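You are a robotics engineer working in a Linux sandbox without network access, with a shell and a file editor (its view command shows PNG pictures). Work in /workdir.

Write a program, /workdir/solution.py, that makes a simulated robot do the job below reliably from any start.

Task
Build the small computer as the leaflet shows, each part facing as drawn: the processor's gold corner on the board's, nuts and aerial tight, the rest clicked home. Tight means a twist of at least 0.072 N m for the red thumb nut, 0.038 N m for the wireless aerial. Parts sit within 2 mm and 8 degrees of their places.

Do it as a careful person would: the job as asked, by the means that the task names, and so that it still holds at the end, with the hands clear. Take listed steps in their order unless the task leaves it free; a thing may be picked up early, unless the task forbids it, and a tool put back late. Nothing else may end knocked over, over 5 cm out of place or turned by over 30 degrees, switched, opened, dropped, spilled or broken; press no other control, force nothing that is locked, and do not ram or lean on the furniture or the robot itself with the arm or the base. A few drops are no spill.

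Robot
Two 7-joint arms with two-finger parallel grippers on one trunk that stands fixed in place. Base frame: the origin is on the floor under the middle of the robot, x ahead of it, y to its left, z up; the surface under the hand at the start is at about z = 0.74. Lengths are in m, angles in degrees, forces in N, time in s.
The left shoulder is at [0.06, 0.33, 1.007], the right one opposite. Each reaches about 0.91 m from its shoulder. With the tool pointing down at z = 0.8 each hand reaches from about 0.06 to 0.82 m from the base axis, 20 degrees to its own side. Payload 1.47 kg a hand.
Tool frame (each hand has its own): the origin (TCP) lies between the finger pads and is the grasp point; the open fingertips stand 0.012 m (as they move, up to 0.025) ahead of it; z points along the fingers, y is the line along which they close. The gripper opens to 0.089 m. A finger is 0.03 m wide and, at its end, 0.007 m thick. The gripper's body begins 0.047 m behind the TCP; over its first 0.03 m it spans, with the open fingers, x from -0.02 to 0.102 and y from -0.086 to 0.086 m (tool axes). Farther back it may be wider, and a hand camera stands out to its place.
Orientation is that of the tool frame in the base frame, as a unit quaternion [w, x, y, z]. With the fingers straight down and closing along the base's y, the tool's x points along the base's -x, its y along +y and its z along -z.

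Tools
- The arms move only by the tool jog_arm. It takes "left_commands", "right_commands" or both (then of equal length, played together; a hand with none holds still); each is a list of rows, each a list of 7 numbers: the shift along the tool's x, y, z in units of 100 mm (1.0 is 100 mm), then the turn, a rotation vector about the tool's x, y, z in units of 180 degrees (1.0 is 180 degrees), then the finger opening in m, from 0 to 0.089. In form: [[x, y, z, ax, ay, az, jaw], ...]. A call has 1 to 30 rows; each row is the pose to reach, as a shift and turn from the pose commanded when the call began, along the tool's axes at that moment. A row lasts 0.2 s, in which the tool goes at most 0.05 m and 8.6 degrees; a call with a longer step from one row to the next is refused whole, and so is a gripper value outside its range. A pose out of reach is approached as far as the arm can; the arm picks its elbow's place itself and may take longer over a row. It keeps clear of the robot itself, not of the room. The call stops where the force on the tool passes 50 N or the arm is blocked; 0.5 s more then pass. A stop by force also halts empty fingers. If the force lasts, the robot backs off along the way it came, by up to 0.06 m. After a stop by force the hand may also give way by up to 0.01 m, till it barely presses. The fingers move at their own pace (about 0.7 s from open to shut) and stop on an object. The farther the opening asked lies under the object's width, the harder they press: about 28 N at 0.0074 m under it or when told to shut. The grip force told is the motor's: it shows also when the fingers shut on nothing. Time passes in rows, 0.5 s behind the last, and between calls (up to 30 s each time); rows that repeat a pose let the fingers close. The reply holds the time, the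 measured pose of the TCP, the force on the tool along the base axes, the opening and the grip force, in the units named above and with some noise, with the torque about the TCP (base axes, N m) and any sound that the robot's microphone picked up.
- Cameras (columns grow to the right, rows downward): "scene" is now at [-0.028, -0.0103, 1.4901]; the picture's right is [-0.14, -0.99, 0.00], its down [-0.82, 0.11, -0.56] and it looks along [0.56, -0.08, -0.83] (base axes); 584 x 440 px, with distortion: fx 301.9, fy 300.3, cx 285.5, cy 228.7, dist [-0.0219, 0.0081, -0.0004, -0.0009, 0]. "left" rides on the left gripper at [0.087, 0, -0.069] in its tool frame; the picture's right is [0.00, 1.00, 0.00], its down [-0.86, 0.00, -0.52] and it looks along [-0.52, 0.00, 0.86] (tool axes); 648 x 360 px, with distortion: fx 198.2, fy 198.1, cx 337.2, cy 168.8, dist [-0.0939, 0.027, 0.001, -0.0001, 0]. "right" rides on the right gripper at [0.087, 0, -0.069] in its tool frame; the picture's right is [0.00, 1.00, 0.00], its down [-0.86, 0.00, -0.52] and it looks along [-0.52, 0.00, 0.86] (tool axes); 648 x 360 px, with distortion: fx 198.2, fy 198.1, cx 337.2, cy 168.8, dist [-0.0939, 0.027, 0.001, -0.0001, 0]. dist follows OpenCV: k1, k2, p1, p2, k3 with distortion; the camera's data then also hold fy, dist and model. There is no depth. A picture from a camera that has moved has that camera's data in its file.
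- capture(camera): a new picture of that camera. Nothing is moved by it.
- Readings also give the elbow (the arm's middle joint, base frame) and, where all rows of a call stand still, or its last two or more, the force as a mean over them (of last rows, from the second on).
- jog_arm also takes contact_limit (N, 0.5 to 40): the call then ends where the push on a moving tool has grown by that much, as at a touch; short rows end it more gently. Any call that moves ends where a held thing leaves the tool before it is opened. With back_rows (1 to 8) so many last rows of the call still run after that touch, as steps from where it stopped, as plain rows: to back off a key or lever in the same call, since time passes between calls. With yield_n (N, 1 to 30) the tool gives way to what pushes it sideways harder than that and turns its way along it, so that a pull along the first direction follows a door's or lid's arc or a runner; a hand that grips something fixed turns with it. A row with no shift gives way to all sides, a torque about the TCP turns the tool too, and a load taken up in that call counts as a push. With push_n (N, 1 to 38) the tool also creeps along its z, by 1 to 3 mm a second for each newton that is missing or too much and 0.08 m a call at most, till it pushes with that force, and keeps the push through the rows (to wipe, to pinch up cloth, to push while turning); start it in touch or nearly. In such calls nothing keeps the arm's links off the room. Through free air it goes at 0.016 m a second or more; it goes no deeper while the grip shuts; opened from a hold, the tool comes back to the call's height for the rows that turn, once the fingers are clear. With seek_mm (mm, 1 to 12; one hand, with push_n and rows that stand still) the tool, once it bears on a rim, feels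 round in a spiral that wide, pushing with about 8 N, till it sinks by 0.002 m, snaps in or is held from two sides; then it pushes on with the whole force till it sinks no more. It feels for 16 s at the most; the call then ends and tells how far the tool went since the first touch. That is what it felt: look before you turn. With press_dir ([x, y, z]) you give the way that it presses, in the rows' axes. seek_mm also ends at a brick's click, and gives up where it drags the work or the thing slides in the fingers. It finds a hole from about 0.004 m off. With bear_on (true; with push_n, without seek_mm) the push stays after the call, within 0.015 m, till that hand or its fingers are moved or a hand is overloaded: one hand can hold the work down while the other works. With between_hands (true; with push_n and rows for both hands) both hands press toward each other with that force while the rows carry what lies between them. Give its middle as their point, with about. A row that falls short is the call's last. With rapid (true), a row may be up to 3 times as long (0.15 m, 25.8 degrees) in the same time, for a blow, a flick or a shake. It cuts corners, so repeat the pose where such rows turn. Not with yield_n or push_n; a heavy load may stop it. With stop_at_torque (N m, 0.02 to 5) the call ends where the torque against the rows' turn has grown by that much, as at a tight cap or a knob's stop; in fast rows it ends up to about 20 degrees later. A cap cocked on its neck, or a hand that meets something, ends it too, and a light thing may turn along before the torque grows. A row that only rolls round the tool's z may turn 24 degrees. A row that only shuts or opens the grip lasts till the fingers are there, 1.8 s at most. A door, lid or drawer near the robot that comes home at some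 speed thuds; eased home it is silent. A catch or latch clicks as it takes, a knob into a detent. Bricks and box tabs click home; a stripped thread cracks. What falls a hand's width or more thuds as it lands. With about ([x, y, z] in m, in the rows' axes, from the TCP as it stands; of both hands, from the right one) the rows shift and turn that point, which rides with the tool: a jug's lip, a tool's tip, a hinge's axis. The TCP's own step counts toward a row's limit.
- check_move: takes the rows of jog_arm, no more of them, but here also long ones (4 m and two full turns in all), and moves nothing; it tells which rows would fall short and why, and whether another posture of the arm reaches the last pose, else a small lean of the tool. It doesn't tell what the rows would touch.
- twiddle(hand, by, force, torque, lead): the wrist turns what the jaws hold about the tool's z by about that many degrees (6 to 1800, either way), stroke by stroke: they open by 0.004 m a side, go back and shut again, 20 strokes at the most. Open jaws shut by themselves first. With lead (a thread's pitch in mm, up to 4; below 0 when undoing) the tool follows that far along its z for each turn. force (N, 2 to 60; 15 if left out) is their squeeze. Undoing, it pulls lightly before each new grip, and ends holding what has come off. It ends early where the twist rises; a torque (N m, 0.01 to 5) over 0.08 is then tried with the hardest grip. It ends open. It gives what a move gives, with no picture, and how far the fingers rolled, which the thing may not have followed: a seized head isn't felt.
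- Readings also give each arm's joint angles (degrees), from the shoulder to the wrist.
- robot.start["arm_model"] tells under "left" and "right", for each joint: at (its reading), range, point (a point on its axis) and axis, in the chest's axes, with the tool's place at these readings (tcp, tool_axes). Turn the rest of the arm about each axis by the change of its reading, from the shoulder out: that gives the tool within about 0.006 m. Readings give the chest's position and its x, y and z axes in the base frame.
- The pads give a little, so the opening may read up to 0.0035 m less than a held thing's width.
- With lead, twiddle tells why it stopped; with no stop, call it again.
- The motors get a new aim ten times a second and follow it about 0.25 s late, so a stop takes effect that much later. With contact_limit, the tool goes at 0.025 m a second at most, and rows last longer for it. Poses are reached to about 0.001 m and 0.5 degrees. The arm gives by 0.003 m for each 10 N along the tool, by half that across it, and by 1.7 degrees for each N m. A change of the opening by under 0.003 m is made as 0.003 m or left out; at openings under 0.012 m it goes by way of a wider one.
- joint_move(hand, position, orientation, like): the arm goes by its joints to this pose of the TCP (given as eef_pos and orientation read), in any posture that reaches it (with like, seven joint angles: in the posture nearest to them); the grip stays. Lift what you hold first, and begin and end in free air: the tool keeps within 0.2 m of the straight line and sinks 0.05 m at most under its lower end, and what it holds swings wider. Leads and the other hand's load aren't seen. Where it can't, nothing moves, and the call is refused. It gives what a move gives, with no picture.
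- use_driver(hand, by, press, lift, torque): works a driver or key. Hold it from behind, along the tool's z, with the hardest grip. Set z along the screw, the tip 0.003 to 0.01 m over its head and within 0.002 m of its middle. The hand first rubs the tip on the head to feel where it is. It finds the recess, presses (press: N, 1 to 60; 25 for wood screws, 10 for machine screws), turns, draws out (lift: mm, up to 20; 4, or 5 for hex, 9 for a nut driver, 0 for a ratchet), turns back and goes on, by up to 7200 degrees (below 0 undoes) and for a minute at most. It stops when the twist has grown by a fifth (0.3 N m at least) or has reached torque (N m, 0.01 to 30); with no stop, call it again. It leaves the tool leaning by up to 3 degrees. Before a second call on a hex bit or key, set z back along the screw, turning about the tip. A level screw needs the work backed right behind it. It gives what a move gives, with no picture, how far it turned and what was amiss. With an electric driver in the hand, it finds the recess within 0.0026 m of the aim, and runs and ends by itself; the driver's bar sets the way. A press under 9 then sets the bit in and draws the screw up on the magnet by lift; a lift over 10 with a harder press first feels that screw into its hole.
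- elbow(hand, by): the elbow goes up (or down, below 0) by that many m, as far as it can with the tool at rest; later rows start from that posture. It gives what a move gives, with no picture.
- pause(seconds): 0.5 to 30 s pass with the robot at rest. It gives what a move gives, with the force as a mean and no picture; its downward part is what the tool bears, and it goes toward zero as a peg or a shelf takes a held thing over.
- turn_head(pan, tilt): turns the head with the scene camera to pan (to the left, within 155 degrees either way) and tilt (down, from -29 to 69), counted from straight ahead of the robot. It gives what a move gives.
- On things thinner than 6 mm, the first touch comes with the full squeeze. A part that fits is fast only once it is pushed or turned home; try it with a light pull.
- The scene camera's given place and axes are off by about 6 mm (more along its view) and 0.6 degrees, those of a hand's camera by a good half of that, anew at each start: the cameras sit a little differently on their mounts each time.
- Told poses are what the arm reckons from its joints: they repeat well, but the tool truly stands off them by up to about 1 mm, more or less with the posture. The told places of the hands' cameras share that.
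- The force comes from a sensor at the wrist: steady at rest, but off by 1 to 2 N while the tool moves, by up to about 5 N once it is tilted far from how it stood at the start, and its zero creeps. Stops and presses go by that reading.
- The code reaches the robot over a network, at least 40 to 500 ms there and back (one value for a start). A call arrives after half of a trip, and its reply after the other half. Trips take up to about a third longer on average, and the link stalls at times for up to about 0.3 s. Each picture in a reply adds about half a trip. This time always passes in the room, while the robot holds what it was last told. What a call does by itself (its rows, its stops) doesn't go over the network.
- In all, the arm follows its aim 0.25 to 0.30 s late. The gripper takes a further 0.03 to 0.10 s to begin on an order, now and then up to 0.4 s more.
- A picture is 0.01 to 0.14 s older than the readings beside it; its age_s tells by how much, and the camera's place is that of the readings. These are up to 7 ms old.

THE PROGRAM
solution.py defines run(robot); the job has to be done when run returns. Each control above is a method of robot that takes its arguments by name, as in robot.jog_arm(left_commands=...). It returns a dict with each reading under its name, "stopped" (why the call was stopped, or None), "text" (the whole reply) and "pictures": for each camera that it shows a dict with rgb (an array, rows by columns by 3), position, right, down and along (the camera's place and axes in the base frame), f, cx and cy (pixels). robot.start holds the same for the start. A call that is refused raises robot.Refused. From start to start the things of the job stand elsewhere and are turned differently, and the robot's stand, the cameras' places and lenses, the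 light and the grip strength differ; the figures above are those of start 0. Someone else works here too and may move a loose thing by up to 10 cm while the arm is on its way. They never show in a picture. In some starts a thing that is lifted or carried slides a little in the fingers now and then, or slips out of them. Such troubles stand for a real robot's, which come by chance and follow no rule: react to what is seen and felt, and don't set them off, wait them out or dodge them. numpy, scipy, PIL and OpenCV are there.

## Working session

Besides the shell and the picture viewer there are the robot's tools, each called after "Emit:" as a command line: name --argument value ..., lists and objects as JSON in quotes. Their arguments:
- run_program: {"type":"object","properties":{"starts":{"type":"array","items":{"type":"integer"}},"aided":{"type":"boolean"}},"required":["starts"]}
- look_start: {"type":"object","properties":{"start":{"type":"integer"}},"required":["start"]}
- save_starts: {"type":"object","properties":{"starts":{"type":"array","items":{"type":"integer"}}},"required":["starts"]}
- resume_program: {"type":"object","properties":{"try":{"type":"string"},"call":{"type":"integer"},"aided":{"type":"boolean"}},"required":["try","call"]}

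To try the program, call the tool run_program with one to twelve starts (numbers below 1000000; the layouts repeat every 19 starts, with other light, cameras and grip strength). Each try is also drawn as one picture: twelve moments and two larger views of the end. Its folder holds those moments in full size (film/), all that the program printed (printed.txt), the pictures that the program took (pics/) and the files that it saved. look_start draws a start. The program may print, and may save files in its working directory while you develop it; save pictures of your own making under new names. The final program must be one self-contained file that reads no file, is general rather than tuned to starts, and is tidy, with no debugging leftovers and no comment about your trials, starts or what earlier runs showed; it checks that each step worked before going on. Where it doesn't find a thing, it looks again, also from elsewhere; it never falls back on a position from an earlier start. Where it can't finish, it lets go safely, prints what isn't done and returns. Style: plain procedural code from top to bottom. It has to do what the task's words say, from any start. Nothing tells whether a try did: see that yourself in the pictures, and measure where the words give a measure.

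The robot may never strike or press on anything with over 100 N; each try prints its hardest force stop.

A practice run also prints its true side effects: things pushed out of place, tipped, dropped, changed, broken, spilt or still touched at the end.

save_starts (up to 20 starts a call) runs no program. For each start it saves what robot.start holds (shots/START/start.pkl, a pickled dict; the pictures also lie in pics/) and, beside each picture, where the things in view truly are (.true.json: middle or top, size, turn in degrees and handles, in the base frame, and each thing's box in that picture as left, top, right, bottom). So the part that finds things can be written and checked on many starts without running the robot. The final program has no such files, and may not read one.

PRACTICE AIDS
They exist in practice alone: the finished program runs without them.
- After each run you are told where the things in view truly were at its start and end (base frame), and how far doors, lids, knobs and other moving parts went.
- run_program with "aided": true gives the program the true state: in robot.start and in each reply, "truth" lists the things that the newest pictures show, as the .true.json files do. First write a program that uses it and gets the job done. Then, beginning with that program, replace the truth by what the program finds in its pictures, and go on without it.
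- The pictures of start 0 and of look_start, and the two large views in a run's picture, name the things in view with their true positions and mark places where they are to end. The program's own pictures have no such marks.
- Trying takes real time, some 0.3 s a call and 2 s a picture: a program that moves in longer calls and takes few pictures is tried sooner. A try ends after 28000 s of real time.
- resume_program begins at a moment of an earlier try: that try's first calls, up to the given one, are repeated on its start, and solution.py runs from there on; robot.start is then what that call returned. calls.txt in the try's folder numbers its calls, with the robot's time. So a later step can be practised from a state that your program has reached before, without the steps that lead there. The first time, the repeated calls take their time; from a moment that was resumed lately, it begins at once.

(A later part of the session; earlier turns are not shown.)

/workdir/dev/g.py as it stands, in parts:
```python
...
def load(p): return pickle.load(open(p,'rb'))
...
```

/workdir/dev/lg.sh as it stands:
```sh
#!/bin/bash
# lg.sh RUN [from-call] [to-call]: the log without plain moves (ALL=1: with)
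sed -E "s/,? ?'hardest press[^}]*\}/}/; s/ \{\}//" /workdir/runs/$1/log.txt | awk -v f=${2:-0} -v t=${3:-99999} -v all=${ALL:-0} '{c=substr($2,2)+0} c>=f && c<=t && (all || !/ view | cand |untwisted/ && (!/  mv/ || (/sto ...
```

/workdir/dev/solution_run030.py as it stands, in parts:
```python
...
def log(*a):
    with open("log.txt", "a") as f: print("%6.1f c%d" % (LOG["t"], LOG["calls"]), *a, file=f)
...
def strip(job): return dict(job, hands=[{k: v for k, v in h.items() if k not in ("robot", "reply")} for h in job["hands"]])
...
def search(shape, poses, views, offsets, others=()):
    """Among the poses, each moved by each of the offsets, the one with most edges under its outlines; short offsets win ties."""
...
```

```bash
cd /workdir && cat src/g_pick.py
```

```text
# ---------------------------------------------------------------- choosing grips

# A grip holds the tool's pose in the part's frame, the width of the part there and how shaky the hold is.
# Costs have no unit: 1 is a slight awkwardness, and HOPELESS is not worth a try.
HOPELESS = 90
FINGER_ROOMS = (5.0, 2.2)


def fitting_grips(kind):
    """The grips with which a part is fitted."""
    return [{"tool": pointing(tips, yaw + flip) @ shift(slide, 0, -tip_depth(width)), "width": width,
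             "shaky": shaky + abs(slide) / 3, "use": "fitting"}
            for tips, yaws, width, shaky in GRIPS[kind] for yaw in yaws for flip in (0, 180)
            for slide in ((0, -9, 9) if kind == "spacer" else (0,))]


def pinch_lines(kind, pose):
    """The places where a part can be pinched along a nearly level line, as upright tool poses with the widths."""
    level = np.degrees(np.arctan2(pose[2, 1], pose[2, 0]))
    for (point, axis, width), flip in itertools.product(PINCHES[kind], (1, -1)):
        for spin in level + np.arange(0, 180, 30) if kind in ROUND and axis < 2 else [0]:
            across = flip * (pose @ turn(z=spin))[:3, axis]
            if abs(across[2]) < (0.3 if kind in ROUND else 0.72):
                upright, sideways = shift(*apply(pose, point)), unit(np.cross([0, 0, 1], across))
                upright[:3, :3] = np.c_[sideways, across, np.cross(sideways, across)]
                yield upright, width


def pinching_grips(kind, pose, others):
    """Other grips for a part as it lies, each as deep as what is under the part allows."""
    for (upright, width), lean, slide in itertools.product(pinch_lines(kind, pose), (0, -12, 12, -25, 25, -40, 40), (0, -9, 9, -12, 12)):
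        fingers = gripper_shape(width + 2)
        for depth in (7, 5.5, 4.3, 3, 1.7):
            tool = upright @ turn(y=lean) @ shift(slide, 0, depth - tip_depth(width))
            if bottom_of(fingers, tool) > TABLE + depth / 5 - 0.2 and clearance(fingers, tool, [(SHAPES[kind], pose), *others]) > 0.3:
                shaky = (abs(slide) / 9) ** 3 + 9 / depth + (slide / depth) ** 2 / 2
                yield {"tool": inverse(pose) @ tool, "width": width, "shaky": shaky, "use": "pinch"}
                break


def rough_grips(kind, pose, others):
    """Grips that only straddle some of a part, which then shifts as the fingers shut."""
    points = apply(pose, samples_of(SHAPES[kind], 500)["points"])
    for yaw, lean in itertools.product(range(0, 180, 15), [(0, 0), (25, 0), (-25, 0), (0, 25), (0, -25)]):
        axes = pointing(points.mean(0), yaw) @ turn(*lean)
        local = apply(inverse(axes), points)
        for slide in np.linspace(local[:, 0].min() - 5, local[:, 0].max() + 5, 7):
            slab = local[abs(local[:, 0] - slide) < 16]
            for depth in (35, 25, 16, 10, 6, 3.5):
                tip = slab[:, 2].min() + depth
                low, high = (slab[pick(np.where(slab[:, 2] < tip + 1, slab[:, 1], np.nan))] for pick in (np.nanargmin, np.nanargmax))
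                width, tips = high[1] - low[1], axes @ shift(slide, (low[1] + high[1]) / 2, tip)
                swept = [block(0, 0, 14, width / 2 + 8, -30, tip_depth(width / 2) - tip_depth(width))]
                if 1 < width < 80 and bottom_of(swept, tips) > TABLE and clearance(swept, tips, others) > 0:
                    yield from ({"tool": inverse(pose) @ tips @ turn(z=flip) @ shift(z=-tip_depth(width)), "width": round(width),
                                 "shaky": 44 + 30 / depth - 14 * unit(high - low)[1], "use": "rough"} for flip in (0, 180))
                    break


def reach_cost(hand, tool):
    """How awkward a tool pose is for the arm, which should keep before its shoulder and within the table's ends."""
    stretch, roll, elbow = arm_at(hand, tool)
    wrist, camera = hand["side"] * apply(tool, [(0, 0, -WRIST_BEHIND), (110, 0, -90)])[:, 1] - hand["table end"]
    return (abs(roll) / 100 + max(abs(roll) - 145, 0) + (180 - tilt(tool)) / 15
            + max(stretch - 490, 160 - stretch, 0) / 25 + max(stretch - 630, 2 * (138 - stretch), 0) / 2
            + max(-elbow - 100, 0) / 20 + max(wrist + 60, camera, 0) / 2)


@functools.lru_cache(maxsize=64)
def open_hand(width, room):
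    """All that a hand takes up while it shuts on a width from some room on either side."""
    return gripper_shape(min(width + 2 * room, WIDE_OPEN)) + gripper_shape(width)[2::5] + CAMERA_AND_WRIST


def crowding(tool, width, others):
    """How awkwardly close the open hand comes to the table and other things, and the best room for its fingers."""
    costs = []
    for room in FINGER_ROOMS:
        shape = open_hand(width, room)
        gaps = [clearance(shape, tool, [thing]) for thing in others]
        cost = sum(max(12 - gap, 0) / 3 + 5 * max(1.5 - gap, 0) + 15 * max(-gap, 0) for gap in gaps)
        costs.append((cost + 20 * max(TABLE - bottom_of(shape, tool), 0) + FINGER_ROOMS[0] - room, room))
        if min(gaps, default=9) > 1.5:
            break
    return min(costs)


def cheapest(options, rest):
    """Among (cost, option) pairs, the cheapest as completed by a slow function that adds the rest of the cost."""
    best = (HOPELESS, None)
    for cost, option in sorted(options, key=first):
        if cost < best[0]:
            more, completed = rest(option, best[0] - cost)
            best = min(best, (cost + more, completed), key=first)
    return best


def seat_turns(name):
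    return range(0, 360, 20) if kind_of(name) in ROUND else (0, 180) if name == "heat sink" else (0,)


def fitting_costs(job, name, seat, grip):
    """For each hand, how awkward it is to fit the part with this grip."""
    seated = job["poses"]["frame"] @ seat
    tools = [seated @ turn(z=yaw) @ grip["tool"] for yaw in seat_turns(name)]
    tight = 0 if kind_of(name) in ROUND else crowding(shift(z=5) @ tools[0], grip["width"] - 3, things_round(job, name, seated))[0]
    return [min(tight, 25) + min(reach_cost(hand, tool) for tool in tools) for hand in job["hands"]]


def setting_down(name, grip):
    """How little is gained by setting a part down from this grip, and the tool's lean with which it's done best."""
    kind, options = kind_of(name), []
    for lean in range(-70, 71, 5):
        tool = DOWN @ turn(y=lean)
        part = tool @ inverse(grip["tool"])
        fall = max(bottom_of(SHAPES[kind], part) - bottom_of(open_hand(grip["width"], 4), tool) + 0.5, 0)
        askew = abs(wrap(tilt(part), 180 if kind == "spacer" else 360))
        options.append((abs(lean) / 15 + 3 * fall + (8 + askew / 8 + 10 * (askew > 25) if kind in STURDY else 35), lean))
    return min(options)


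def meeting_pose(giver, held, taken, place):
    """The pose of a part that changes hands, in which each tool leans in from its own side."""
    left = unit(giver["side"] * (taken[:3, 2] - held[:3, 2]) + 1e-6)
    up = square_to(-held[:3, 2] - taken[:3, 2] - 0.05 * held[:3, 0], left)
    pose = shift(*place)
    pose[:3, :3] = np.cross(left, up), left, up
    return pose @ shift(*-(held + taken)[:3, 3] / 2)


def handing_over(job, giver, grip, takings, limit):
    """How awkward it is to pass a part from a grip to the best of the other hand's (cost, grip) pairs, and that grip."""
    def reach(taken):
        meeting = meeting_pose(giver, grip["tool"], taken["tool"], (430, 0, TABLE + 150))
        return reach_cost(giver, meeting @ grip["tool"]) + reach_cost(other_hand(job, giver), meeting @ taken["tool"])

    def tightness(taken, _):
        high = shift(z=2 * TABLE)
        return crowding(high @ taken["tool"], taken["width"], [(open_hand(grip["width"], 4), high @ grip["tool"])])[0], taken
    options = [(cost + taken["shaky"] + reach(taken), taken) for cost, taken in takings]
    return cheapest([option for option in options if option[0] < limit], tightness)


def plan_pick(job, name, seat):
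    """The best way to take a part, if there is one: the hand, its grip and opening, and what comes next."""
    kind, pose = kind_of(name), job["poses"][name]
    others, fittings = things_round(job, name, pose, 220), fitting_grips(kind)
    costs = np.array([fitting_costs(job, name, seat, grip) for grip in fittings]).T

    def options(grips, costs):
        for hand, hand_costs in zip(job["hands"], costs):
            for grip, cost in zip(grips, hand_costs):
                tool = pose @ grip["tool"]
                failures = sum(np.exp(-length(to_six(inverse(tool) @ tried)) / 12) for by, tried in job["failed"] if by == hand["name"])
                way = length(to_six(inverse(hand["pose"]) @ tool)) / 400
                yield cost + grip["shaky"] + reach_cost(hand, tool) + 15 * failures + way, {"hand": hand, "grip": grip}

    def rest(plan, limit):
        hand, grip = plan["hand"], plan["grip"]
        cost, room = crowding(pose @ grip["tool"], grip["width"], others)
        more, next_grip = 0, None
        if grip["use"] == "rough":
            more = 20 * max(0.5 - clearance(gripper_shape(grip["width"] + 2 * room), grip["tool"], [(SHAPES[kind], shift())]), 0)
        if grip["use"] == "pinch" and cost < limit:
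            more = setting_down(name, grip)[0]
            if kind not in ("spacer", "nut"):
                takings = zip(costs[int(hand is job["hands"][0])], fittings)
                more, next_grip = min((more, None), handing_over(job, hand, grip, takings, min(more, limit - cost + 8)), key=first)
            more -= 8
        return cost + more, dict(plan, opening=grip["width"] + 2 * room, next_grip=next_grip)
    best = cheapest(options(fittings, costs), rest)
    for limit, more_grips in [(14, pinching_grips), (40, rough_grips)]:
        if best[0] > limit + costs.min():
            grips = list(more_grips(kind, pose, things_round(job, name, pose, 25)))
            best = min(best, cheapest(options(grips, np.full((2, len(grips)), 8 + costs.min())), rest), key=first)
    log("plan", name, *([best[1]["hand"]["name"], "cost %.1f" % best[0], best[1]["grip"]["width"], best[1]["opening"], wrist_angles(best[1]["hand"], pose @ best[1]["grip"]["tool"]), best[1]["grip"]["tool"][:3, 3], "handover" if best[1]["next_grip"] else best[1]["grip"]["use"]] if best[1] else ["NONE"]))  # DEV
    return best[1]


# ---------------------------------------------------------------- picking up and putting down


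def turn_fan_as_drawn(job, view):
    """Notes which of its four sides the fan turns where, by its seven blades."""
    angles = np.radians(np.arange(0, 360, 3))
    ring = np.vstack([np.c_[radius * np.cos(angles), radius * np.sin(angles), 0 * angles + 11] for radius in (14, 17)])
    colour = sample(view["image"], pixels_of(view, apply(job["poses"]["fan"], ring))[None])[0]
    phase = np.degrees(np.angle((colour[:, 2] - colour[:, 0]) @ np.exp(7j * np.tile(angles, 2)))) / 7
    yaw = min((0, 90, 180, 270), key=lambda yaw: abs(wrap(phase - yaw - 1.3, 360 / 7)))
    log("fan phase", phase, yaw, wrap(phase - yaw - 1.3, 360 / 7))  # DEV
    job["poses"]["fan"] = job["poses"]["fan"] @ turn(z=yaw)


def hover_over(job, name, grip):
    """The tool pose short of a grip from which the camera sees the part before the fingers."""
    depth = tip_depth(grip["width"]) - bottom_of(shape_of(name), inverse(grip["tool"]))
    return job["poses"][name] @ grip["tool"] @ shift(z=-depth - 22)


def close_on(job, hand, name, grip):
    """Moves from the hover onto the part and shuts the fingers, or else draws back. Tells whether they hold it."""
    goal, hover, opening = job["poses"][name] @ grip["tool"], hover_over(job, name, grip), hand["opening"]
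    move(hand, hover @ shift(z=12), goal, step=5, rest=1, contact_limit=5)
    miss = to_six(inverse(hand["pose"]) @ goal)
    if length(miss) < 2.5:
        set_opening(hand, 0 if grip["use"] == "rough" else grip["width"] - 12)
        log("closed", name, hand["width"], grip["width"], miss, hand["force"])  # DEV
        if is_gripping(hand) and (grip["use"] == "rough" or -4 < hand["width"] - grip["width"] < 2):
            hand.update(holds=name, load=from_six(miss * [1, 0, 1, 0, 1, 0]) @ inverse(grip["tool"]), held_width=hand["width"])
            job["rides on"].pop(name, None)
            return True
        set_opening(hand, max(opening, hand["width"] + 4))
    log("MISSED", name, miss)  # DEV
    job["failed"].append((hand["name"], goal))
    move(hand, hand["aim"] @ shift(z=-length((hover - hand["aim"])[:3, 3])), step=10)
    return False


def look_before_taking(job, hand, name):
    """Corrects a part's pose by a view from the hover. Tells whether the part is there."""
    view = take_view(hand)
    if name in job["rides on"]:
        return fit_group(job, "holder", [view])
    merit, pose = best_fit(job, name, job["poses"][name], [view], 6)
    if merit > 0.9:
        job["poses"][name] = pose
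    if name == "fan" and tilt(pose) < 30:
        turn_fan_as_drawn(job, view)
    return merit > 0.9


def take_hold(job, name, seat):
    """Goes to a part whose place is noted, looks at it closely and grips it. Gives the plan by which it did, if any."""
    for _ in range(8):
        plan, before = plan_pick(job, name, seat), job["poses"][name]
        if not plan:
            break
        hand, hover, goal = plan["hand"], hover_over(job, name, plan["grip"]), before @ plan["grip"]["tool"]
        make_ready(job, hand)
        if not reaches(hand, *crossing(job, hand, hover, plan["opening"]), hover, goal):
            job["failed"] += [(hand["name"], goal @ turn(z=roll)) for roll in range(0, 360, 15)]
            continue
        travel(job, hand, hover, plan["opening"])
        if not look_before_taking(job, hand, name) and name != job["just found"]:
            if name in job["rides on"] and find_group_again(job, "holder"):
                job["just found"] = name
                continue
            break
        change = to_six(inverse(goal) @ job["poses"][name] @ plan["grip"]["tool"])
        if length(change[:3]) < 4 and length(change[3:]) < 10:
            if close_on(job, hand, name, plan["grip"]):
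                return plan
            break
    forget(job, name)
    return None


def way_out(job, name):
    """The sideways shift after which a part that is caught under something is best raised."""
    pose = job["poses"][name]
    others = things_round(job, name, pose, 40)

    def overlap(step):
        return -sum(min(clearance(shape_of(name), shift(*step[:2], z) @ pose, others), 1) for z in (1, 8, 16, 28))
    return shift(*min(lattice(6, 24, 24, 0), key=lambda step: overlap(step) + length(step) / 12))


def lift(job, hand):
    """Raises the held part, or lets go of a stray one that stays caught on something. Tells whether it came along."""
    name, start = hand["holds"], hand["aim"]
    care = {"contact_limit": 7 if name == "board" else 4} if name in job["last seen"] else {}
    if not move(hand, shift(z=30) @ start, step=10, **care) and care and still_holds(job, hand):
        move(hand, shift(z=1) @ start, step=5, rest=1)
        aside = way_out(job, name) @ hand["aim"]
        log("CAUGHT", name, (aside - hand["aim"])[:3, 3])  # DEV
        if not move(hand, aside, shift(z=30) @ aside, step=5, **care) and still_holds(job, hand):
            log("STUCK", name)  # DEV
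            job["failed"].append((hand["name"], start))
            let_go(job, hand, 45)
            forget(job, name)
    return still_holds(job, hand)


def let_go(job, hand, rise):
    """Opens the fingers and draws back."""
    relax(hand)
    hand["holds"] = None
    set_opening(hand, hand["held_width"] + 8)
    move(hand, hand["aim"] @ shift(z=-rise), step=15, rest=1)


def put_down(job, hand):
    """Sets the held part down on a clear part of the table, as upright as the grip allows."""
    name, table = hand["holds"], job["table"]
    shape, others = shape_of(name), things_but(job, name)
    _, lean = setting_down(name, {"tool": inverse(hand["load"]), "width": hand["held_width"]})
    options = []
    for yaw in range(0, 360, 30):
        tool = pointing([0, 0, 0], yaw) @ turn(y=lean)
        tool = shift(*-middle_of(shape, tool @ hand["load"])[:2], -bottom_of(shape, tool @ hand["load"])) @ tool
        for place in lattice(30, 240, 540, 0) + [480, 0, TABLE]:
            goal = shift(*place) @ tool
            to_edge = (table["limits"] - corners_of(shape[:1], goal @ hand["load"]) @ table["normals"].T)[:, :4].min()
            reach = reach_cost(hand, goal) + reach_cost(hand, pointing(place, easiest_yaw(hand, place)))
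            options.append((reach + max(70 - to_edge, 0) / 4 + length(to_six(inverse(hand["pose"]) @ goal)) / 150, goal))

    def tightness(goal, limit):
        gap = clearance(shape[:1], goal @ hand["load"], others)
        cost = max(45 - gap, 0) / 5 + 3 * max(8 - gap, 0)
        return cost + (crowding(goal, hand["held_width"], others)[0] if cost < limit else 0), goal
    for _ in range(6):
        cost, goal = cheapest(options, tightness)
        if goal is None or reaches(hand, *crossing(job, hand, goal, 0), goal):
            break
        options = [option for option in options if length(to_six(inverse(goal) @ option[1])) > 70]
    if goal is None:
        goal = shift(z=TABLE - bottom_of(shape, job["poses"][name])) @ hand["pose"]
    log("put down", name, "cost %.1f" % cost, goal[:3, 3], wrist_angles(hand, goal))  # DEV
    travel(job, hand, shift(z=12) @ goal)
    if hand["holds"]:
        move(hand, shift(z=-15) @ goal, step=2, contact_limit=2.5)
    if still_holds(job, hand):
        let_go(job, hand, 45)
        forget(job, name)


def slip_in(view, hand, tool, others=()):
    """How the part that a hand at a tool pose holds has slid about its pads, as a view shows, and the support."""
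    name, pads = hand["holds"], shift(z=tip_depth(hand["width"]) - 8)
    shape, start = placed(shape_of(name), inverse(pads) @ hand["load"]), tool @ pads
    leeway, tilts = [2, 0.3, 3, 0.3, 3, 0.3], lattice(3, 0, 18)
    if name == "board":
        leeway, tilts = [2, 1, 3, 3, 3, 1], np.r_[lattice(1.5, 9, 0), lattice(1.5, 0, 9)]
    found, edges = refine(shape, start, [view], leeway, others)
    slides = lattice(1, 9, 0, 30)
    slides = slides[(slides[:, 2] > -10) & (slides[:, 2] < max(8 - bottom_of(shape, shift()), 10))] @ tool[:3, :3].T
    far = search(shape, [start @ turn(*angles) for angles in tilts], [view], slides, others)
    far, far_edges = refine(shape, far, [view], leeway, others, 1.5)
    log("load", name, to_six(inverse(start) @ found), "edges %.2f" % edges, to_six(inverse(start) @ far), "edges %.2f" % far_edges)  # DEV
    if far_edges > edges + 0.1:
        found, edges = far, far_edges
    return to_six(inverse(start) @ found), edges


def note_slip(job, hand, slip):
    pads = shift(z=tip_depth(hand["width"]) - 8)
    hand["load"] = pads @ from_six(slip) @ inverse(pads) @ hand["load"]
    job["poses"][hand["holds"]] = hand["pose"] @ hand["load"]


def inspect_load(job, hand):
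    """Shows the held part to the other hand's camera and notes how it sits. Tells whether it can be fitted so.

    It is shown from two opposite sides, so that the errors of the arms cancel.
    """
    looker, side, others = other_hand(job, hand), hand["side"], things_but(job, hand["holds"])
    depth = middle_of(shape_of(hand["holds"]), hand["load"])[2]
    shown = [pointing([400, 0, TABLE + depth + 90], side * yaw) for yaw in (15, 195)]
    looking = pointing([400, -side * 130, TABLE + 110], 90 * side) @ turn(y=-30)
    while min(*[clearance(hand_shape(hand, 0), tool, others) for tool in shown],
              clearance(hand_shape(looker, WIDE_OPEN), looking, others)) < 30:
        *shown, looking = (shift(z=10) @ tool for tool in (*shown, looking))
    slips, agreed = [], False
    for tool in shown * 2:
        if agreed or not (travel(job, hand, tool) and travel(job, looker, looking) and still_holds(job, hand)):
            break
        slip, edges = slip_in(take_view(looker), hand, hand["pose"], [(gripper_shape(hand["width"]), hand["pose"])])
        slips = [*slips[-1:], slip] if edges > 0.35 else []
        agreed = len(slips) == 2 and length((slips[1] - slips[0]) / [5, 3, 2.5, 3, 3, 3]) < 1
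    park(job, looker)
    if not agreed or not still_holds(job, hand):
        return False
    log("inspected", np.mean(slips, 0), slips[1] - slips[0])  # DEV
    note_slip(job, hand, np.mean(slips, 0))
    return tilt(hand["load"]) > 165


def take_from(job, giver, taker, grip):
    """Grips the part that the other hand holds out. Tells whether that worked."""
    name = giver["holds"]
    view = take_view(giver)
    note_slip(job, giver, slip_in(view, giver, view["tool"])[0])
    travel(job, taker, hover_over(job, name, grip), grip["width"] + 15)
    if not still_holds(job, giver):
        return False
    view, pose = take_view(taker), job["poses"][name]
    gripper = [solid if k % 5 == 2 else faint(solid) for k, solid in enumerate(gripper_shape(giver["width"]))]
    shape = shape_of(name) + placed(gripper, inverse(giver["load"]))
    found, edges = refine(shape, search(shape, [pose], [view], lattice(1, 3, 3, 3)), [view], [2, 2, 2, 0.4, 0.4, 0.4])
    log("meeting", to_six(inverse(pose) @ found), edges)  # DEV
    job["poses"][name] = found
    return close_on(job, taker, name, grip)


def change_hands(job, giver, grip):
    """Passes the held part to the other hand over a clear place. Gives that hand if it holds the part."""
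    name, taker = giver["holds"], other_hand(job, giver)
    held, taken, others = inverse(giver["load"]), grip["tool"], things_but(job, name)

    def tightness(pose, _):
        room = clearance(shape_of(name), at_height(pose, TABLE), others)
        return (max(80 - room, 0) / 20 + crowding(shift(z=-40) @ pose @ held, giver["held_width"], others)[0]
                + crowding(shift(z=-40) @ pose @ taken, grip["width"], others)[0]), pose
    meetings = [meeting_pose(giver, held, taken, place) for place in lattice(60, 120, 240, 60) + [430, 0, TABLE + 190]]
    _, meeting = cheapest([(reach_cost(giver, pose @ held) + reach_cost(taker, pose @ taken) + (pose[2, 3] - TABLE) / 30, pose)
                           for pose in meetings], tightness)
    if meeting is None or not travel(job, giver, meeting @ held):
        return None
    if not any(giver["holds"] and take_from(job, giver, taker, grip) for _ in range(2)):
        move(taker, taker["aim"] @ shift(z=-60))
        park(job, taker)
        return None
    let_go(job, giver, 70)
    park(job, giver)
    return taker if still_holds(job, taker) else None
```

```bash
cd /workdir && ALL=1 W=170 dev/lg.sh 035_start52 0 45 | grep " r \|view.*right\|calib" | head -32; grep -A22 "^c[12] " runs/035_start52/texts.txt | grep -i "^c\|right_joint\|reach\|stopp"; grep -c "Refused\|refused" runs/035_start52/texts.txt; grep -i "refus" runs/035_start52/calls.txt | head -3; python3 -c "
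import pickle;s=pickle.load(open('shots/52/start.pkl','rb'));print(s['right_joint angles'],s['right_eef_pos'],s['left_joint angles'],[j['range'] for j in s['arm_model']['right']['joints']] if 'joints' in s['arm_model']['right'] else s['arm_model']['right'])"
```

```text
c1 mv r [394.8 -408.6 1044.4] err [-19.1 1.1 -3.8 -0.0 -0.2 23.6] F [0.0 0.1 0.1] w 88.7 
c20 mv r [397.1 -437.6 1038.5] err [-40.3 -25.7 -9.6 0.1 -0.0 60.5] F [0.0 0.0 -0.1] w 88.7 
c21 mv r [389.1 -379.7 1048.8] err [10.4 3.9 -0.6 -1.2 7.1 69.1] F [0.1 0.0 -0.1] w 88.7 
c22 view 4 right
c23 mv r [450.1 -379.7 1049.2] err [-32.9 46.9 -0.2 -1.3 7.0 69.1] F [0.1 0.0 -0.1] w 88.7 
c24 view 5 right
c25 mv r [450.1 -291.5 1049.4] err [28.7 109.1 -10.5 -1.3 7.0 69.1] F [0.1 0.1 -0.2] w 88.7 
c26 view 6 right
c27 mv r [372.1 -291.5 1049.5] err [84.1 54.2 -10.4 -1.3 7.0 69.1] F [0.0 0.1 -0.1] w 88.7 
c28 view 7 right
c29 mv r [397.1 -437.7 1039.1] err [-40.4 -25.8 -9.0 0.0 -0.0 60.5] F [0.1 0.0 -0.1] w 88.7 
c30 mv r [403.9 -268.2 988.7] err [35.1 116.7 -59.6 0.0 0.0 92.3] F [0.0 0.0 -0.1] w 88.7 
c31 view 8 right
c32 mv r [403.6 -271.9 1000.3] err [68.2 86.8 -63.8 -0.1 8.7 69.7] F [0.0 0.0 -0.1] w 88.7 
c33 view 9 right
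c34 mv r [404. -267.7 981.6] err [102.8 66.4 -66.6 -0.0 -0.0 52.0] F [-0. -0. -0.2] w 88.7 
c35 view 10 right
c36 mv r [409.4 -203. 972.3] err [172.6 79.9 -61.6 -12.4 -4.8 47.8] F [-0.1 0.2 -0.3] w 88.7 
c37 view 11 right
c38 mv r [403.8 -270.6 974.9] err [-0.8 0.8 -1.4 -0.0 0.3 0.6] F [0. -0. -0.1] w 88.7 
c39 elbow r [0.3 -0.0 -0.2 -0.0 -0.1 -0.] -200.0 -200.0 [139.9, -115.6, -33.4, 127.9, -76.1, 149.6, -175.0] [139.9, -115.6, -33.3, 127.9, -76.1, 149.6, -175.0] None
c40 mv r [414.1 -147.2 899.1] err [122.9 8.2 -77.5 -0.0 0.1 11.9] F [0.1 -0.0 -0.1] w 88.7 
c41 view 12 right
c41 calibrated right [0.4 0.6 -4.0 -0.2 0.1 0.0] [421.3 -29.9 751.9 0. 0.0 -90.7] 0.9 [87.0 -0.8 -69.1]
c42 mv r [401.5 -375. 1003.3] err [-81.2 -64.9 25.3 -0.0 0.1 51.2] F [0.0 0.1 -0.2] w 88.7 
c1 jog_arm time: 2.8
right_joint angles: [129.8, -106.7, -22.9, 117.4, -67.7, 156.1, -175.4]
right hand out of reach, approached as far as the arm can: row 11 (row 11: the arm would meet the robot's body; short by 0.005 m and 7.0 degrees)
chest position: [-0.0001, -0.0, 1.0071]
chest axes: [[1.0, 0.0002, 0.0], [-0.0002, 1.0, 0.0], [0.0, 0.0, 1.0]]
c2 jog_arm time: 5.1
right_joint angles: [129.8, -106.6, -23.0, 117.4, -67.8, 156.1, -175.4]
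chest position: [-0.0001, -0.0001, 1.0071]
chest axes: [[1.0, 0.0, 0.0], [0.0, 1.0, 0.0001], [0.0, -0.0001, 1.0]]
c3 jog_arm time: 7.1
0
[59.1, -44.0, -41.6, 127.4, -27.4, 88.6, -152.5] [0.3897, -0.3372, 1.0588] [26.8, 2.8, 8.6, 108.6, -0.4, 68.7, -144.5] {'at': [59.13, -43.95, -41.59, 127.37, -27.44, 88.56, -152.46], 'range': [[-175.0, 175.0], [-116.0, 118.0], [-175.0, 175.0], [-3.0, 181.0], [-175.0, 175.0], [-95.0, 178.0], [-175.0, 175.0]], 'point': [[0.06, -0.33, 0.0], [0.06, -0.33, 0.0], [-0.0443, -0.5046, 0.2109], [0.0001, -0.4982, 0.2382], [0.3222, -0.3722, 0.2986], [0.3222, -0.3722, 0.2986], [0.3898, -0.3373, 0.2017]], 'axis': [[0.0, 0.0, 1.0], [-0.8584, 0.5131, 0.0], [-0.3561, -0.5958, 0.7199], [-0.3969, 0.7939, 0.4607], [0.8885, 0.4583, -0.0243], [-0.4584, 0.8887, 0.0001], [0.0007, 0.0005, -1.0]], 'slides': [False, False, False, False, False, False, False], 'tcp': [0.39, -0.3372, 0.0519], 'tool_axes': [[-1.0, 0.0044, -0.0007], [0.0044, 1.0, 0.0005], [0.0007, 0.0005, -1.0]]}
```

```bash
cd /workdir && ALL=1 W=170 dev/lg.sh 035_start51 809 835 | head -36; echo; ALL=1 W=170 dev/lg.sh 035_start57 97 112 | head -24;  W=170 dev/lg.sh 035_start57 112 175 | grep -v elbow | head -24
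```

```text
c809 view 126 right
c809 group frame [-0.2 -0.4 0.8 0.0 0.1 -0.0] e0.79
c809 seated aerial [0.0 0.2 -0.2 -1.3 -0.0 0.] e0.7 c0.82
c809 MARK step 17 drive
c809 plan drive right cost 6.1 7 17.0 [-180.0 -0.1 0.] [0. 0. 90.4] fitting
c811 mv r [560.4 133.6 924.9] err [-0.4 -0.0 1.0 -0. 0. -0.] F [-0.1 0.1 -0.6] w 18.1 
c812 mv r [541.4 -34.4 924.6] err [-0.0 -1.1 -0.4 0.1 -0.1 -0.0] F [-0.3 0.1 -0.3] w 18.1 
c813 mv r [523.3 -195.3 924.8] err [0.4 -0.5 -1.2 -0.1 0.2 -0.0] F [-0.3 0. -0.2] w 18.1 
c814 mv r [506. -348.8 924.9] err [0.0 0.2 -0.7 0.2 -0.2 0.1] F [-0.2 -0.3 -0.5] w 18.1 
c815 mv r [506. -348.8 890.8] err [0.4 -0.0 -0.3 -0.3 0.2 -0.3] F [-0.5 -0.1 -0.4] w 18.1 {contact_limit: 8} 
c816 view 127 right
c816 group holder [0.0 0.4 0.3 -0.1 -0.1 0.1] e0.91
c817 mv r [506.9 -348.8 835.1] err [0.1 -0.5 -0.5 0.1 -0.2 -0.1] F [-0.3 -0. -0.5] w 18.1 {contact_limit: 5} 
c818 mv r [506.9 -348.7 835.2] err [-0.0 -0.3 -0.3 0.1 -0.2 -0.1] F [-0.5 0.1 -0.7] w 6.7 
c818 closed drive 6.7 7 [-0.1 0.5 0.5 -0.1 0.2 0.1] [-0.5 0.1 -0.7]
c819 mv r [506.9 -348.7 865.2] err [0.5 -0.2 -0.5 0.1 -0.2 -0.1] F [-0.2 -0.2 0.2] w 6.7 
c820 mv r [507.1 -348.6 961.1] err [-0.4 -0.1 -0.5 0.0 -0.1 -0.0] F [-0.2 -0.1 0.2] w 6.7 
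c821 mv r [453.5 -174.3 966.1] err [-0.9 0.5 -0.2 -0.2 0.1 0.1] F [0.0 -0.3 0.1] w 6.7 
c822 mv r [400. 0. 970.9] err [0. 0. 1.5 -0.1 0.0 -0.0] F [0.3 -0.1 0.3] w 6.7 
c823 mv r [400. 0. 970.9] err [-0.3 -0.3 1.1 -0.1 0.0 0.0] F [0.3 -0.1 -0.] w 6.7 {contact_limit: 8} 
c824 mv l [400. 297.7 988.3] err [0.5 0.6 0.9 0.1 -0.1 -0.1] F [-0.0 -0.8 0.0] w 88.8 
c825 mv l [400. 130. 950.] err [0.3 0.3 1.0 0.0 0.2 -0.1] F [0.3 -1.1 -0.2] w 88.8 
c826 mv l [400. 130. 950.] err [0.3 0.2 0.7 -0.0 0.0 0.0] F [0.2 -0.9 -0.2] w 88.8 {contact_limit: 8} 
c827 view 128 left
c827 load drive [-0.0 -0.0 -1.5 0.0 -0.9 0.0] e0.4 [-0.4 -0.0 26.4 -0.1 -1.1 0.0] edges 0.88
c828 mv r [400. 0. 970.9] err [-0.4 0.5 0.8 -0.0 -0.3 -0.0] F [-0.1 -0.3 0.] w 6.7 
c829 mv r [400. 0. 970.9] err [-0.2 0.1 -0.0 -0.2 0.1 -0.0] F [-0.5 0.0 -0.5] w 0.0 
c829 LOST drive
c830 mv l [400. 130. 950.] err [0.3 0.2 0.7 -0.0 0.0 0.0] F [0.1 -1. -0.1] w 88.8 {stopped: in row 1 (right hand): the held thing left the tool}
c831 mv l [400. 130. 950.] err [0.3 0.3 0.7 -0.0 0.0 0.0] F [0.0 -1. -0.1] w 88.8 {heard: thud}
c832 mv l [400. 130. 950.] err [0.2 0.2 0.7 -0.0 0.0 0.0] F [0.3 -1.2 -0.2] w 88.8 
c833 mv l [400. 130. 950.] err [0.2 0.2 0.7 -0.0 0.0 0.0] F [0.2 -1.1 -0.1] w 88.8 {contact_limit: 8} 
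c834 mv l [400. 312.3 991.7] err [-0.7 0.0 0.0 0.2 0.1 -0.0] F [-0.6 -0.7 -0.0] w 88.8 
c835 mv l [400. 480. 1030.] err [-0.1 -0.5 -0.4 0. 0. 0.1] F [-0.4 0.4 0.4] w 88.8 

c97 view 20 left
c97 group frame [-0.4 -0.4 0.1 -0. 0.0 0.1] e0.83
c97 seated spacer 1 [-0.2 0.6 -0.2 -0.2 -0.2 -0.] e0.8 c0.94
c97 MARK step 1 spacer
c97 plan spacer 2 left cost 6.1 13 23.0 [135. 0. -0.] [0. -0. 27.1] fitting
c99 mv l [362.7 33.3 824.7] err [-0.0 0.1 0.5 0.0 0.0 -0.0] F [-0.1 -0. 0.2] w 20.3 
c100 mv l [532.7 40.7 824.7] err [0.2 0.5 0.0 0.0 -0.0 0.3] F [0.1 -0.0 0.1] w 23.7 
c101 mv l [687.9 47.4 824.7] err [0.1 -0.2 -0.1 -0.0 -0.1 0.2] F [-0.0 -0.0 0.1] w 23.7 
c102 mv l [687.9 47.4 800.6] err [0.3 0.0 0.3 -0.0 -0.1 0.1] F [0. 0.1 0.3] w 23.7 {contact_limit: 8} 
c103 view 21 left
c103 fit spacer 2 [0.5 1.3 -0.0 0. 0. 0.] e0.9 c0.99
c104 mv l [688.5 48.7 767.] err [0.3 0.4 0.1 -0.0 -0.1 0.1] F [-0.2 0.2 0.3] w 23.7 {contact_limit: 5} 
c105 mv l [688.5 48.5 767.] err [0.2 0.3 0.1 -0.0 -0.0 -0.4] F [-0.2 0.0 0.1] w 12.5 
c105 closed spacer 2 12.5 13 [-0.3 -0.4 -0.1 0.0 0.1 -0.1] [-0.2 0.0 0.1]
c106 mv l [688.5 48.5 797.] err [0.2 0.0 -0.3 -0.0 -0.0 -0.4] F [-0.0 0.2 0.1] w 12.5 
c107 mv l [688.5 48.5 827.] err [-0.3 0.1 1.7 -0.0 -0.0 -0.2] F [0.0 0.2 0.1] w 12.5 
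c108 mv l [505.9 -38.1 826.2] err [-0.0 0.0 -1.3 0.4 0.2 0.0] F [-0.1 0.0 -0.] w 12.5 
c109 mv l [336.9 -118.3 827.] err [0.1 0.4 -0.2 0.2 0.0 0.0] F [0.0 0.6 -0.] w 0.0 {stopped: in row 9 (left hand): the held thing left the tool}
c110 mv l [336.8 -118.3 827.1] err [0.2 0.2 -0.3 0.2 0.1 -0.0] F [0.2 0.1 0.3] w 0.0 
c110 LOST spacer 2
c111 mv l [336.8 -118.3 834.] err [0.1 0.8 0.2 0.2 0.1 -0.0] F [-0.1 -0.0 0.1] w 0.0 
c112 mv l [352. 27.9 881.8] err [-0.1 0.4 -0.3 0.1 0.1 0.2] F [0.1 0.1 -0.] w 88.9 
c130 sighted spacer 2 25 3.2 [349.7 -118.3 757.8] tilt 92
c130 plan spacer 2 right cost 24.8 13 23.0 [-144.2 -0. -0.] [-6.5 -19.5 -1.4] pinch
c136 fit spacer 2 [0.2 0.1 -0.0 0. -0. -2.6] e0.7 c0.92
c138 closed spacer 2 12.0 13 [-0.1 0.5 -0.3 0.2 0.0 0.1] [0.0 -0.0 0.1]
c140 put down spacer 2 cost 9.8 [374.3 180. 764.3] [-180. -0. -70.]
c144 LOST spacer 2
c145 mv r [381.2 14.9 880.7] err [0.3 0.1 0.2 0.0 0.0 0.0] F [-0.0 -0.3 -0.0] w 88.9 {heard: thud, thud, thud}
c165 sighted spacer 2 25 0.3 [369.7 155.5 855.6] tilt 117
c165 sighted spacer 2 50 0.2 [429.1 223.6 861.3] tilt 163
c165 sighted spacer 2 100 1.3 [459.3 167.5 746.1] tilt 90
```

```bash
cd /workdir && ALL=1 W=190 dev/lg.sh 035_start57 138 146; for r in runs/0{2[3-9],3}*; do [ -f $r/log.txt ] && ! grep -q INJECT $r/log.txt && grep -B3 " LOST " $r/log.txt | grep "left the tool\|LOST" | sed -E "s/err \[[^]]*\] F \[[^]]*\]//; s/'hardest press[^}]*//; s/  +/ /g; s/: the held thing left the tool//" | paste - - | sed "s#^#${r#runs/} #" | cut -c1-170; done
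```

```text
c138 mv r [357.4 -113.2 778.1] err [0.0 -0.3 0.2 -0.1 -0.0 -0.1] F [0.0 -0.0 0.1] w 12.0 
c138 closed spacer 2 12.0 13 [-0.1 0.5 -0.3 0.2 0.0 0.1] [0.0 -0.0 0.1]
c139 mv r [357.4 -113.2 808.1] err [-0.3 -0.0 -0.6 -0.1 -0.0 -0.1] F [0.0 -0.0 0.3] w 12.0 {contact_limit: 4} 
c140 put down spacer 2 cost 9.8 [374.3 180. 764.3] [-180. -0. -70.]
c141 mv r [357.3 -113.2 830.6] err [-0.2 -0.1 -0.1 -0.1 -0.0 -0.0] F [-0.0 0.2 0.2] w 12.0 
c142 mv r [366.2 40.7 830.7] err [0.2 0.3 0.2 0.3 -0.0 0.2] F [-0.7 -0. 0.3] w 12.0 
c143 mv r [374.3 180. 830.6] err [0.6 -0.2 0.3 -0.1 -0.1 0.1] F [-0.6 0. 0.1] w 12.0 
c144 elbow r [-0.2 0.3 -0.0 -0. 0. 0.] -88.0 -74.0 [51.2, 41.5, 31.5, 108.8, -100.7, 82.3, 141.9] [55.6, 39.9, 26.0, 108.7, -98.3, 79.3, 142.3] None
c144 LOST spacer 2
c145 mv r [381.2 14.9 880.7] err [0.3 0.1 0.2 0.0 0.0 0.0] F [-0.0 -0.3 -0.0] w 88.9 {heard: thud, thud, thud}
c146 mv r [387.7 -157.3 932.6] err [-0.0 -0.4 0.0 0.1 0. -0.2] F [-0.0 -0.2 0.0] w 88.9 
024_start1 1236.5 c388 mv r [ 409.1 -134.6 816.5] w 0.0 {'stopped': 'in row 4 (right hand)'}	1237.5 c389 LOST memory 2
024_start4  115.7 c55 mv l [377.7 42.4 816.8] w 0.0 {'stopped': 'in row 15 (left hand)'}	 116.7 c56 LOST spacer 1
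024_start4 1373.3 c445 mv r [ 453.4 -419.9 878.2] w 0.0 {'stopped': 'in row 18 (right hand)', 'heard': 'thud'}	1374.3 c446 LOST memory 1
024_start5 2023.7 c762 mv l [331.1 265.9 931.5] w 0.0 {'stopped': 'in row 3 (left hand)'}	2024.7 c763 LOST drive
029_start17  747.0 c261 mv l [238.5 -0. 858.4] w 4.4 {'stopped': 'in row 3 (left hand)'}	 748.1 c262 LOST nut 3
029_start18  192.2 c109 mv l [307.4 -69. 827.2] w 0.0 {'stopped': 'in row 8 (left hand)'}	 193.3 c110 LOST spacer 2
029_start18 1469.2 c483 mv r [300. 179.8 780. ] w 37.6 {'contact_limit': 8} {'stopped': 'in row 8 (right hand)'}	1470.3 c484 LOST fan
029_start23 1827.6 c723 mv r [ 415.5 -122.4 865.5] w 38.5 {'stopped': 'in row 7 (right hand)'}	1828.6 c724 LOST fan
029_start32 1340.7 c372 mv r [ 422.4 -117.6 866.9] w 42.2 {'stopped': 'in row 6 (right hand)'}	1342.1 c373 LOST heat sink
030_start41 1616.9 c612 mv r [ 476.6 -193.1 871.9] w 0.0 {'stopped': 'in row 7 (right hand)'}	1617.9 c613 LOST aerial
030_start43 1188.6 c343 mv r [ 321.8 -155.9 806.3] w 25.2 {'stopped': 'in row 4 (right hand)'}	1189.7 c344 LOST processor
030_start44 1264.3 c328 mv l [322.1 -54.5 854. ] w 25.2 {'stopped': 'in row 3 (left hand)'}	1265.7 c329 LOST processor
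030_start44 1352.1 c367 mv l [449. 163.2 813.3] w 25.5 {'contact_limit': 8} {'stopped': 'in row 5 (left hand)'}	1353.4 c368 LOST processor
030_start44 1601.7 c478 mv r [ 510.2 -357.8 806.4] w 42.0 {'contact_limit': 4} {'stopped': 'in row 4 (right hand)'}	1603.1 c479 LOST heat sink
030_start44 1792.5 c562 mv l [404.3 36.4 880. ] w 0.0 {'stopped': 'in row 5 (left hand)'}	1793.8 c563 LOST memory 1
030_start46 1281.1 c411 mv r [ 401.7 -186.1 894.5] w 37.6 {'stopped': 'in row 5 (right hand)', 'heard': 'thud'}	1282.1 c412 LOST fan
030_start46 1432.4 c497 mv r [408.8 -84.9 816.1] w 0.0 {'stopped': 'in row 4 (right hand)'}	1433.4 c498 LOST memory 2
030_start46 1572.3 c550 mv r [408.9 -85.2 815.8] w 0.0 {'stopped': 'in row 4 (right hand)'}	1573.4 c551 LOST memory 2
035_start49 1145.6 c316 mv r [398.5 -54. 854. ] w 26.0 {'stopped': 'in row 6 (right hand)'}	1146.8 c317 LOST processor
035_start49 1189.8 c341 mv r [398.6 -54.2 815.9] w 18.4 {'contact_limit': 8} {'stopped': 'in row 3 (right hand)'}	1190.9 c342 LOST processor
035_start49 1612.2 c580 mv r [ 589.7 -299.5 791.8] w 54.1 {'stopped': 'in row 4 (right hand)'}	1613.4 c581 LOST graphics card
035_start49 1658.7 c604 mv r [ 587.7 -297.5 906.7] w 54.1 {'stopped': 'in row 4 (right hand)', 'heard': 'thud'}	1659.9 c605 LOST graphics card
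035_start50  284.1 c164 mv l [391.7 5.4 826.8] w 0.0 {'stopped': 'in row 8 (left hand)'}	 285.3 c165 LOST spacer 4
035_start51  158.6 c98 mv l [453.7 -91.1 826.7] w 0.0 {'stopped': 'in row 7 (left hand)'}	 159.6 c99 LOST spacer 1
035_start51 1446.9 c534 mv r [ 507.8 -186. 816. ] w 0.0 {'stopped': 'in row 4 (right hand)'}	1447.9 c535 LOST memory 2
035_start51 2075.1 c829 LOST drive	
035_start52  132.4 c90 mv l [341.8 -86.5 827.1] w 0.0 {'stopped': 'in row 11 (left hand)'}	 133.4 c91 LOST spacer 2
035_start53  247.1 c141 mv l [289.1 -63.2 827.9] w 0.0 {'stopped': 'in row 8 (left hand)'}	 248.2 c142 LOST spacer 3
035_start53 1608.3 c568 mv r [ 331.8 -150.9 864.9] w 38.4 {'stopped': 'in row 8 (right hand)', 'heard': 'thud'}	1609.4 c569 LOST fan
035_start56 1152.5 c327 mv r [ 382.6 -504.7 901.8] w 41.5 {'stopped': 'in row 4 (right hand)', 'heard': 'thud'}	1153.6 c328 LOST heat sink
035_start57  184.9 c109 mv l [ 336.9 -118.3 827. ] w 0.0 {'stopped': 'in row 9 (left hand)'}	 186.0 c110 LOST spacer 2
035_start57  242.9 c144 LOST spacer 2	
```

```bash
cd /workdir && cat > dev/dr.py <<'E'
import re,glob,sys,numpy as np,collections
R=collections.defaultdict(list)
num=lambda s:np.array([float(x) for x in s.split()])
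for f in sorted(glob.glob('/workdir/runs/0[2-9]*/log.txt')):
    if f.split('/')[3][:3]<(sys.argv[1] if len(sys.argv)>1 else '024'): continue
    last=None; cur=None
    def close():
        global cur
        if cur: R[cur[0].rstrip(' 1234')].append((round(cur[1][2]-740),-1 if cur[3] is None else round(np.linalg.norm((cur[3]-cur[1])[:2]))))
        cur=None
    for l in open(f):
        m=re.search(r'mv [lr] \[([^]]*)\]',l)
        if m: last=num(m[1])
        m=re.search(r'LOST (.*)',l)
        if m: close(); cur=[m[1].strip(),last,1.5,None]
        m=re.search(r'sighted (.*) \d+ ([-\d.]+) \[([^]]*)\]',l)
        if m and cur and float(m[2])>cur[2]: cur[2:]=float(m[2]),num(m[3])
        if ' plan ' in l: close()
    close()
for k,v in R.items(): print(k,' '.join(f'{h}:{d}' for h,d in sorted(v)))
E
python3 dev/dr.py; cat src/b_models.py | sed -n 1,400p | grep -n "GRIPS" -A48 | head -90
```

```text
memory 76:-1 76:1 76:1 76:1 136:41 140:39
spacer 71:18 76:16 87:-1 87:13 87:28 87:29 87:77 88:43 88:122 91:211 108:83
drive 152:100 192:1 231:-1
board 53:50 88:81
fan 40:0 125:41 126:4 137:8 154:43
power module 132:1 228:145
heat sink 67:27 127:64 127:68 162:2
nut 83:13 118:12
aerial 132:38
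processor 66:39 73:9 94:6 114:1 114:15
graphics card 52:6 167:9
78:GRIPS = {"spacer": [((0, 0, 2.5), ANY_YAW, 13, 0)],
79-         "nut": [((0, 0, 3), ANY_YAW, 16, 0)],
80-         "board": [((0, -52, 0.8), [0], 31.2, 0), ((0, -52, 0.8), [90], 73.4, 0)],
81-         "processor": [((0, 0, -1.5), [0, 90], 37.6, 0), ((0, 0, 1.5), [0, 90], 30.6, 4)],
82-         "heat sink": [((0, 0, 10), [0], 54, 0), ((0, 0, 15), [90], 54, 0)],
83-         "fan": [((0, 0, 2.5), [0, 90], 50, 0), ((0, 0, 7), [0, 90], 50, 3)],
84-         "memory": [((0, 0, 15.5), [0], 3.8, 0)],
85-         "graphics card": [((5.6, 0, 38), [90], 12.8, 0)],
86-         "power module": [((0.7, 0, 17), [90], 8.6, 0)],
87-         "aerial": [((0, 0, 48), ANY_YAW, 9, 0)],
88-         "drive": [((0, 0, 66), [90], 7, 0)]}
89-ROUND = ("spacer", "nut", "aerial")
90-STURDY = ("spacer", "nut", "board", "processor", "heat sink", "fan")
91-
92-# Where else a part can be pinched: a point, the axis along which the fingers close and the width.
93-PINCHES = {"spacer": [((0, 0, 7), 1, 13), ((0, 0, 7), 2, 14)],
94-           "nut": [((0, 0, 8), 1, 16), ((0, 0, 6.5), 2, 13)],
95-           "board": [],
96-           "processor": [((0, 0, 0.7), axis, 37.6) for axis in (0, 1)] + [((0, 0, 2.1), 2, 4.2)],
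97-           "heat sink": [((0, 0, 15), 1, 54), ((0, 0, 22), 0, 53.2), ((0, 0, 14.7), 2, 29.5)],
98-           "fan": [((0, 0, 7.3), axis, 50) for axis in (0, 1)]
99-           + [((x, y, 7.3), 2, 14.6) for x, y in [(17, 0), (0, 17), (-17, 0), (0, -17)]],
100-           "memory": [((0, 0, 15), 0, 68)]
101-           + [((x, 0, z), axis, width) for x in (-23.4, 0, 23.4) for z, axis, width in [(15, 2, 30), (18, 1, 3.8)]],
102-           "graphics card": [((6.4, -3, 36.9), 1, 65.7), ((6.4, -3, 36.9), 2, 40), ((6.4, -29, 36.9), 2, 40),
103-                             ((6.4, 23, 36.9), 2, 40), ((0, -44, 35.1), 2, 54.2), ((0, -24, 31.1), 2, 62.2),
104-                             ((0, 22, 31.1), 2, 62.2), ((5.6, -27, 36.9), 0, 12.8), ((5.6, -3, 25), 0, 12.8)],
105-           "power module": [((0, 0, 6.5), 1, 49.8), ((-2.7, 0, 30), 1, 46), ((-2.7, 0, 20), 2, 40), ((0, 0, 6.5), 0, 8.4)],
106-           "aerial": [((0, 0, 16), 1, 12.2), ((0, 0, 53), 1, 9), ((0, 0, 82), 1, 7.8)],
107-           "drive": [((0, 0, z), 1, 69.8) for z in (20, 45, 80)] + [((0, y, 25), 0, 7) for y in (-20, 20)]}
108-
109-# Where a fingertip presses each part home, and the twist in N m to which the screwed ones are tightened.
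110-TOPS = {"heat sink": (0, 0, 29.5), "fan": (0, 0, 14.6), "memory": (0, 0, 30),
111-        "graphics card": (0, 0, 62.2), "power module": (-2.7, 0, 40), "drive": (0, 0, 100)}
112-TWISTS = {"nut": 0.12, "aerial": 0.09}
113-
114-# The leaflet's steps: each part, its seat in the frame, and how far over the seat it begins to enter.
115-BOARD_SEAT = shift(-20, 0, 15.6)
116-STEPS = [*[("spacer", shift(x, y), 20.7) for x, y in STUDS],
117-         ("board", BOARD_SEAT, 6.7),
118-         *[("nut", shift(x, y, 15.6), 5.1) for x, y in STUDS],
119-         ("processor", BOARD_SEAT @ shift(0, 14, 3.8), 4.5),
120-         ("heat sink", BOARD_SEAT @ shift(0, 14, 8.8), 7.7),
121-         ("fan", BOARD_SEAT @ shift(0, 14, 38.8), 5),
122-         ("memory", BOARD_SEAT @ shift(0, -40, 2.4), 5),
123-         ("memory", BOARD_SEAT @ shift(0, -64, 2.4), 5),
124-         ("graphics card", BOARD_SEAT @ shift(-64, 0, 2.4), 8),
125-         ("power module", BOARD_SEAT @ shift(64, 0, 2.4), 10.6),
126-         ("aerial", shift(104, 70, 13.4), 5),
```

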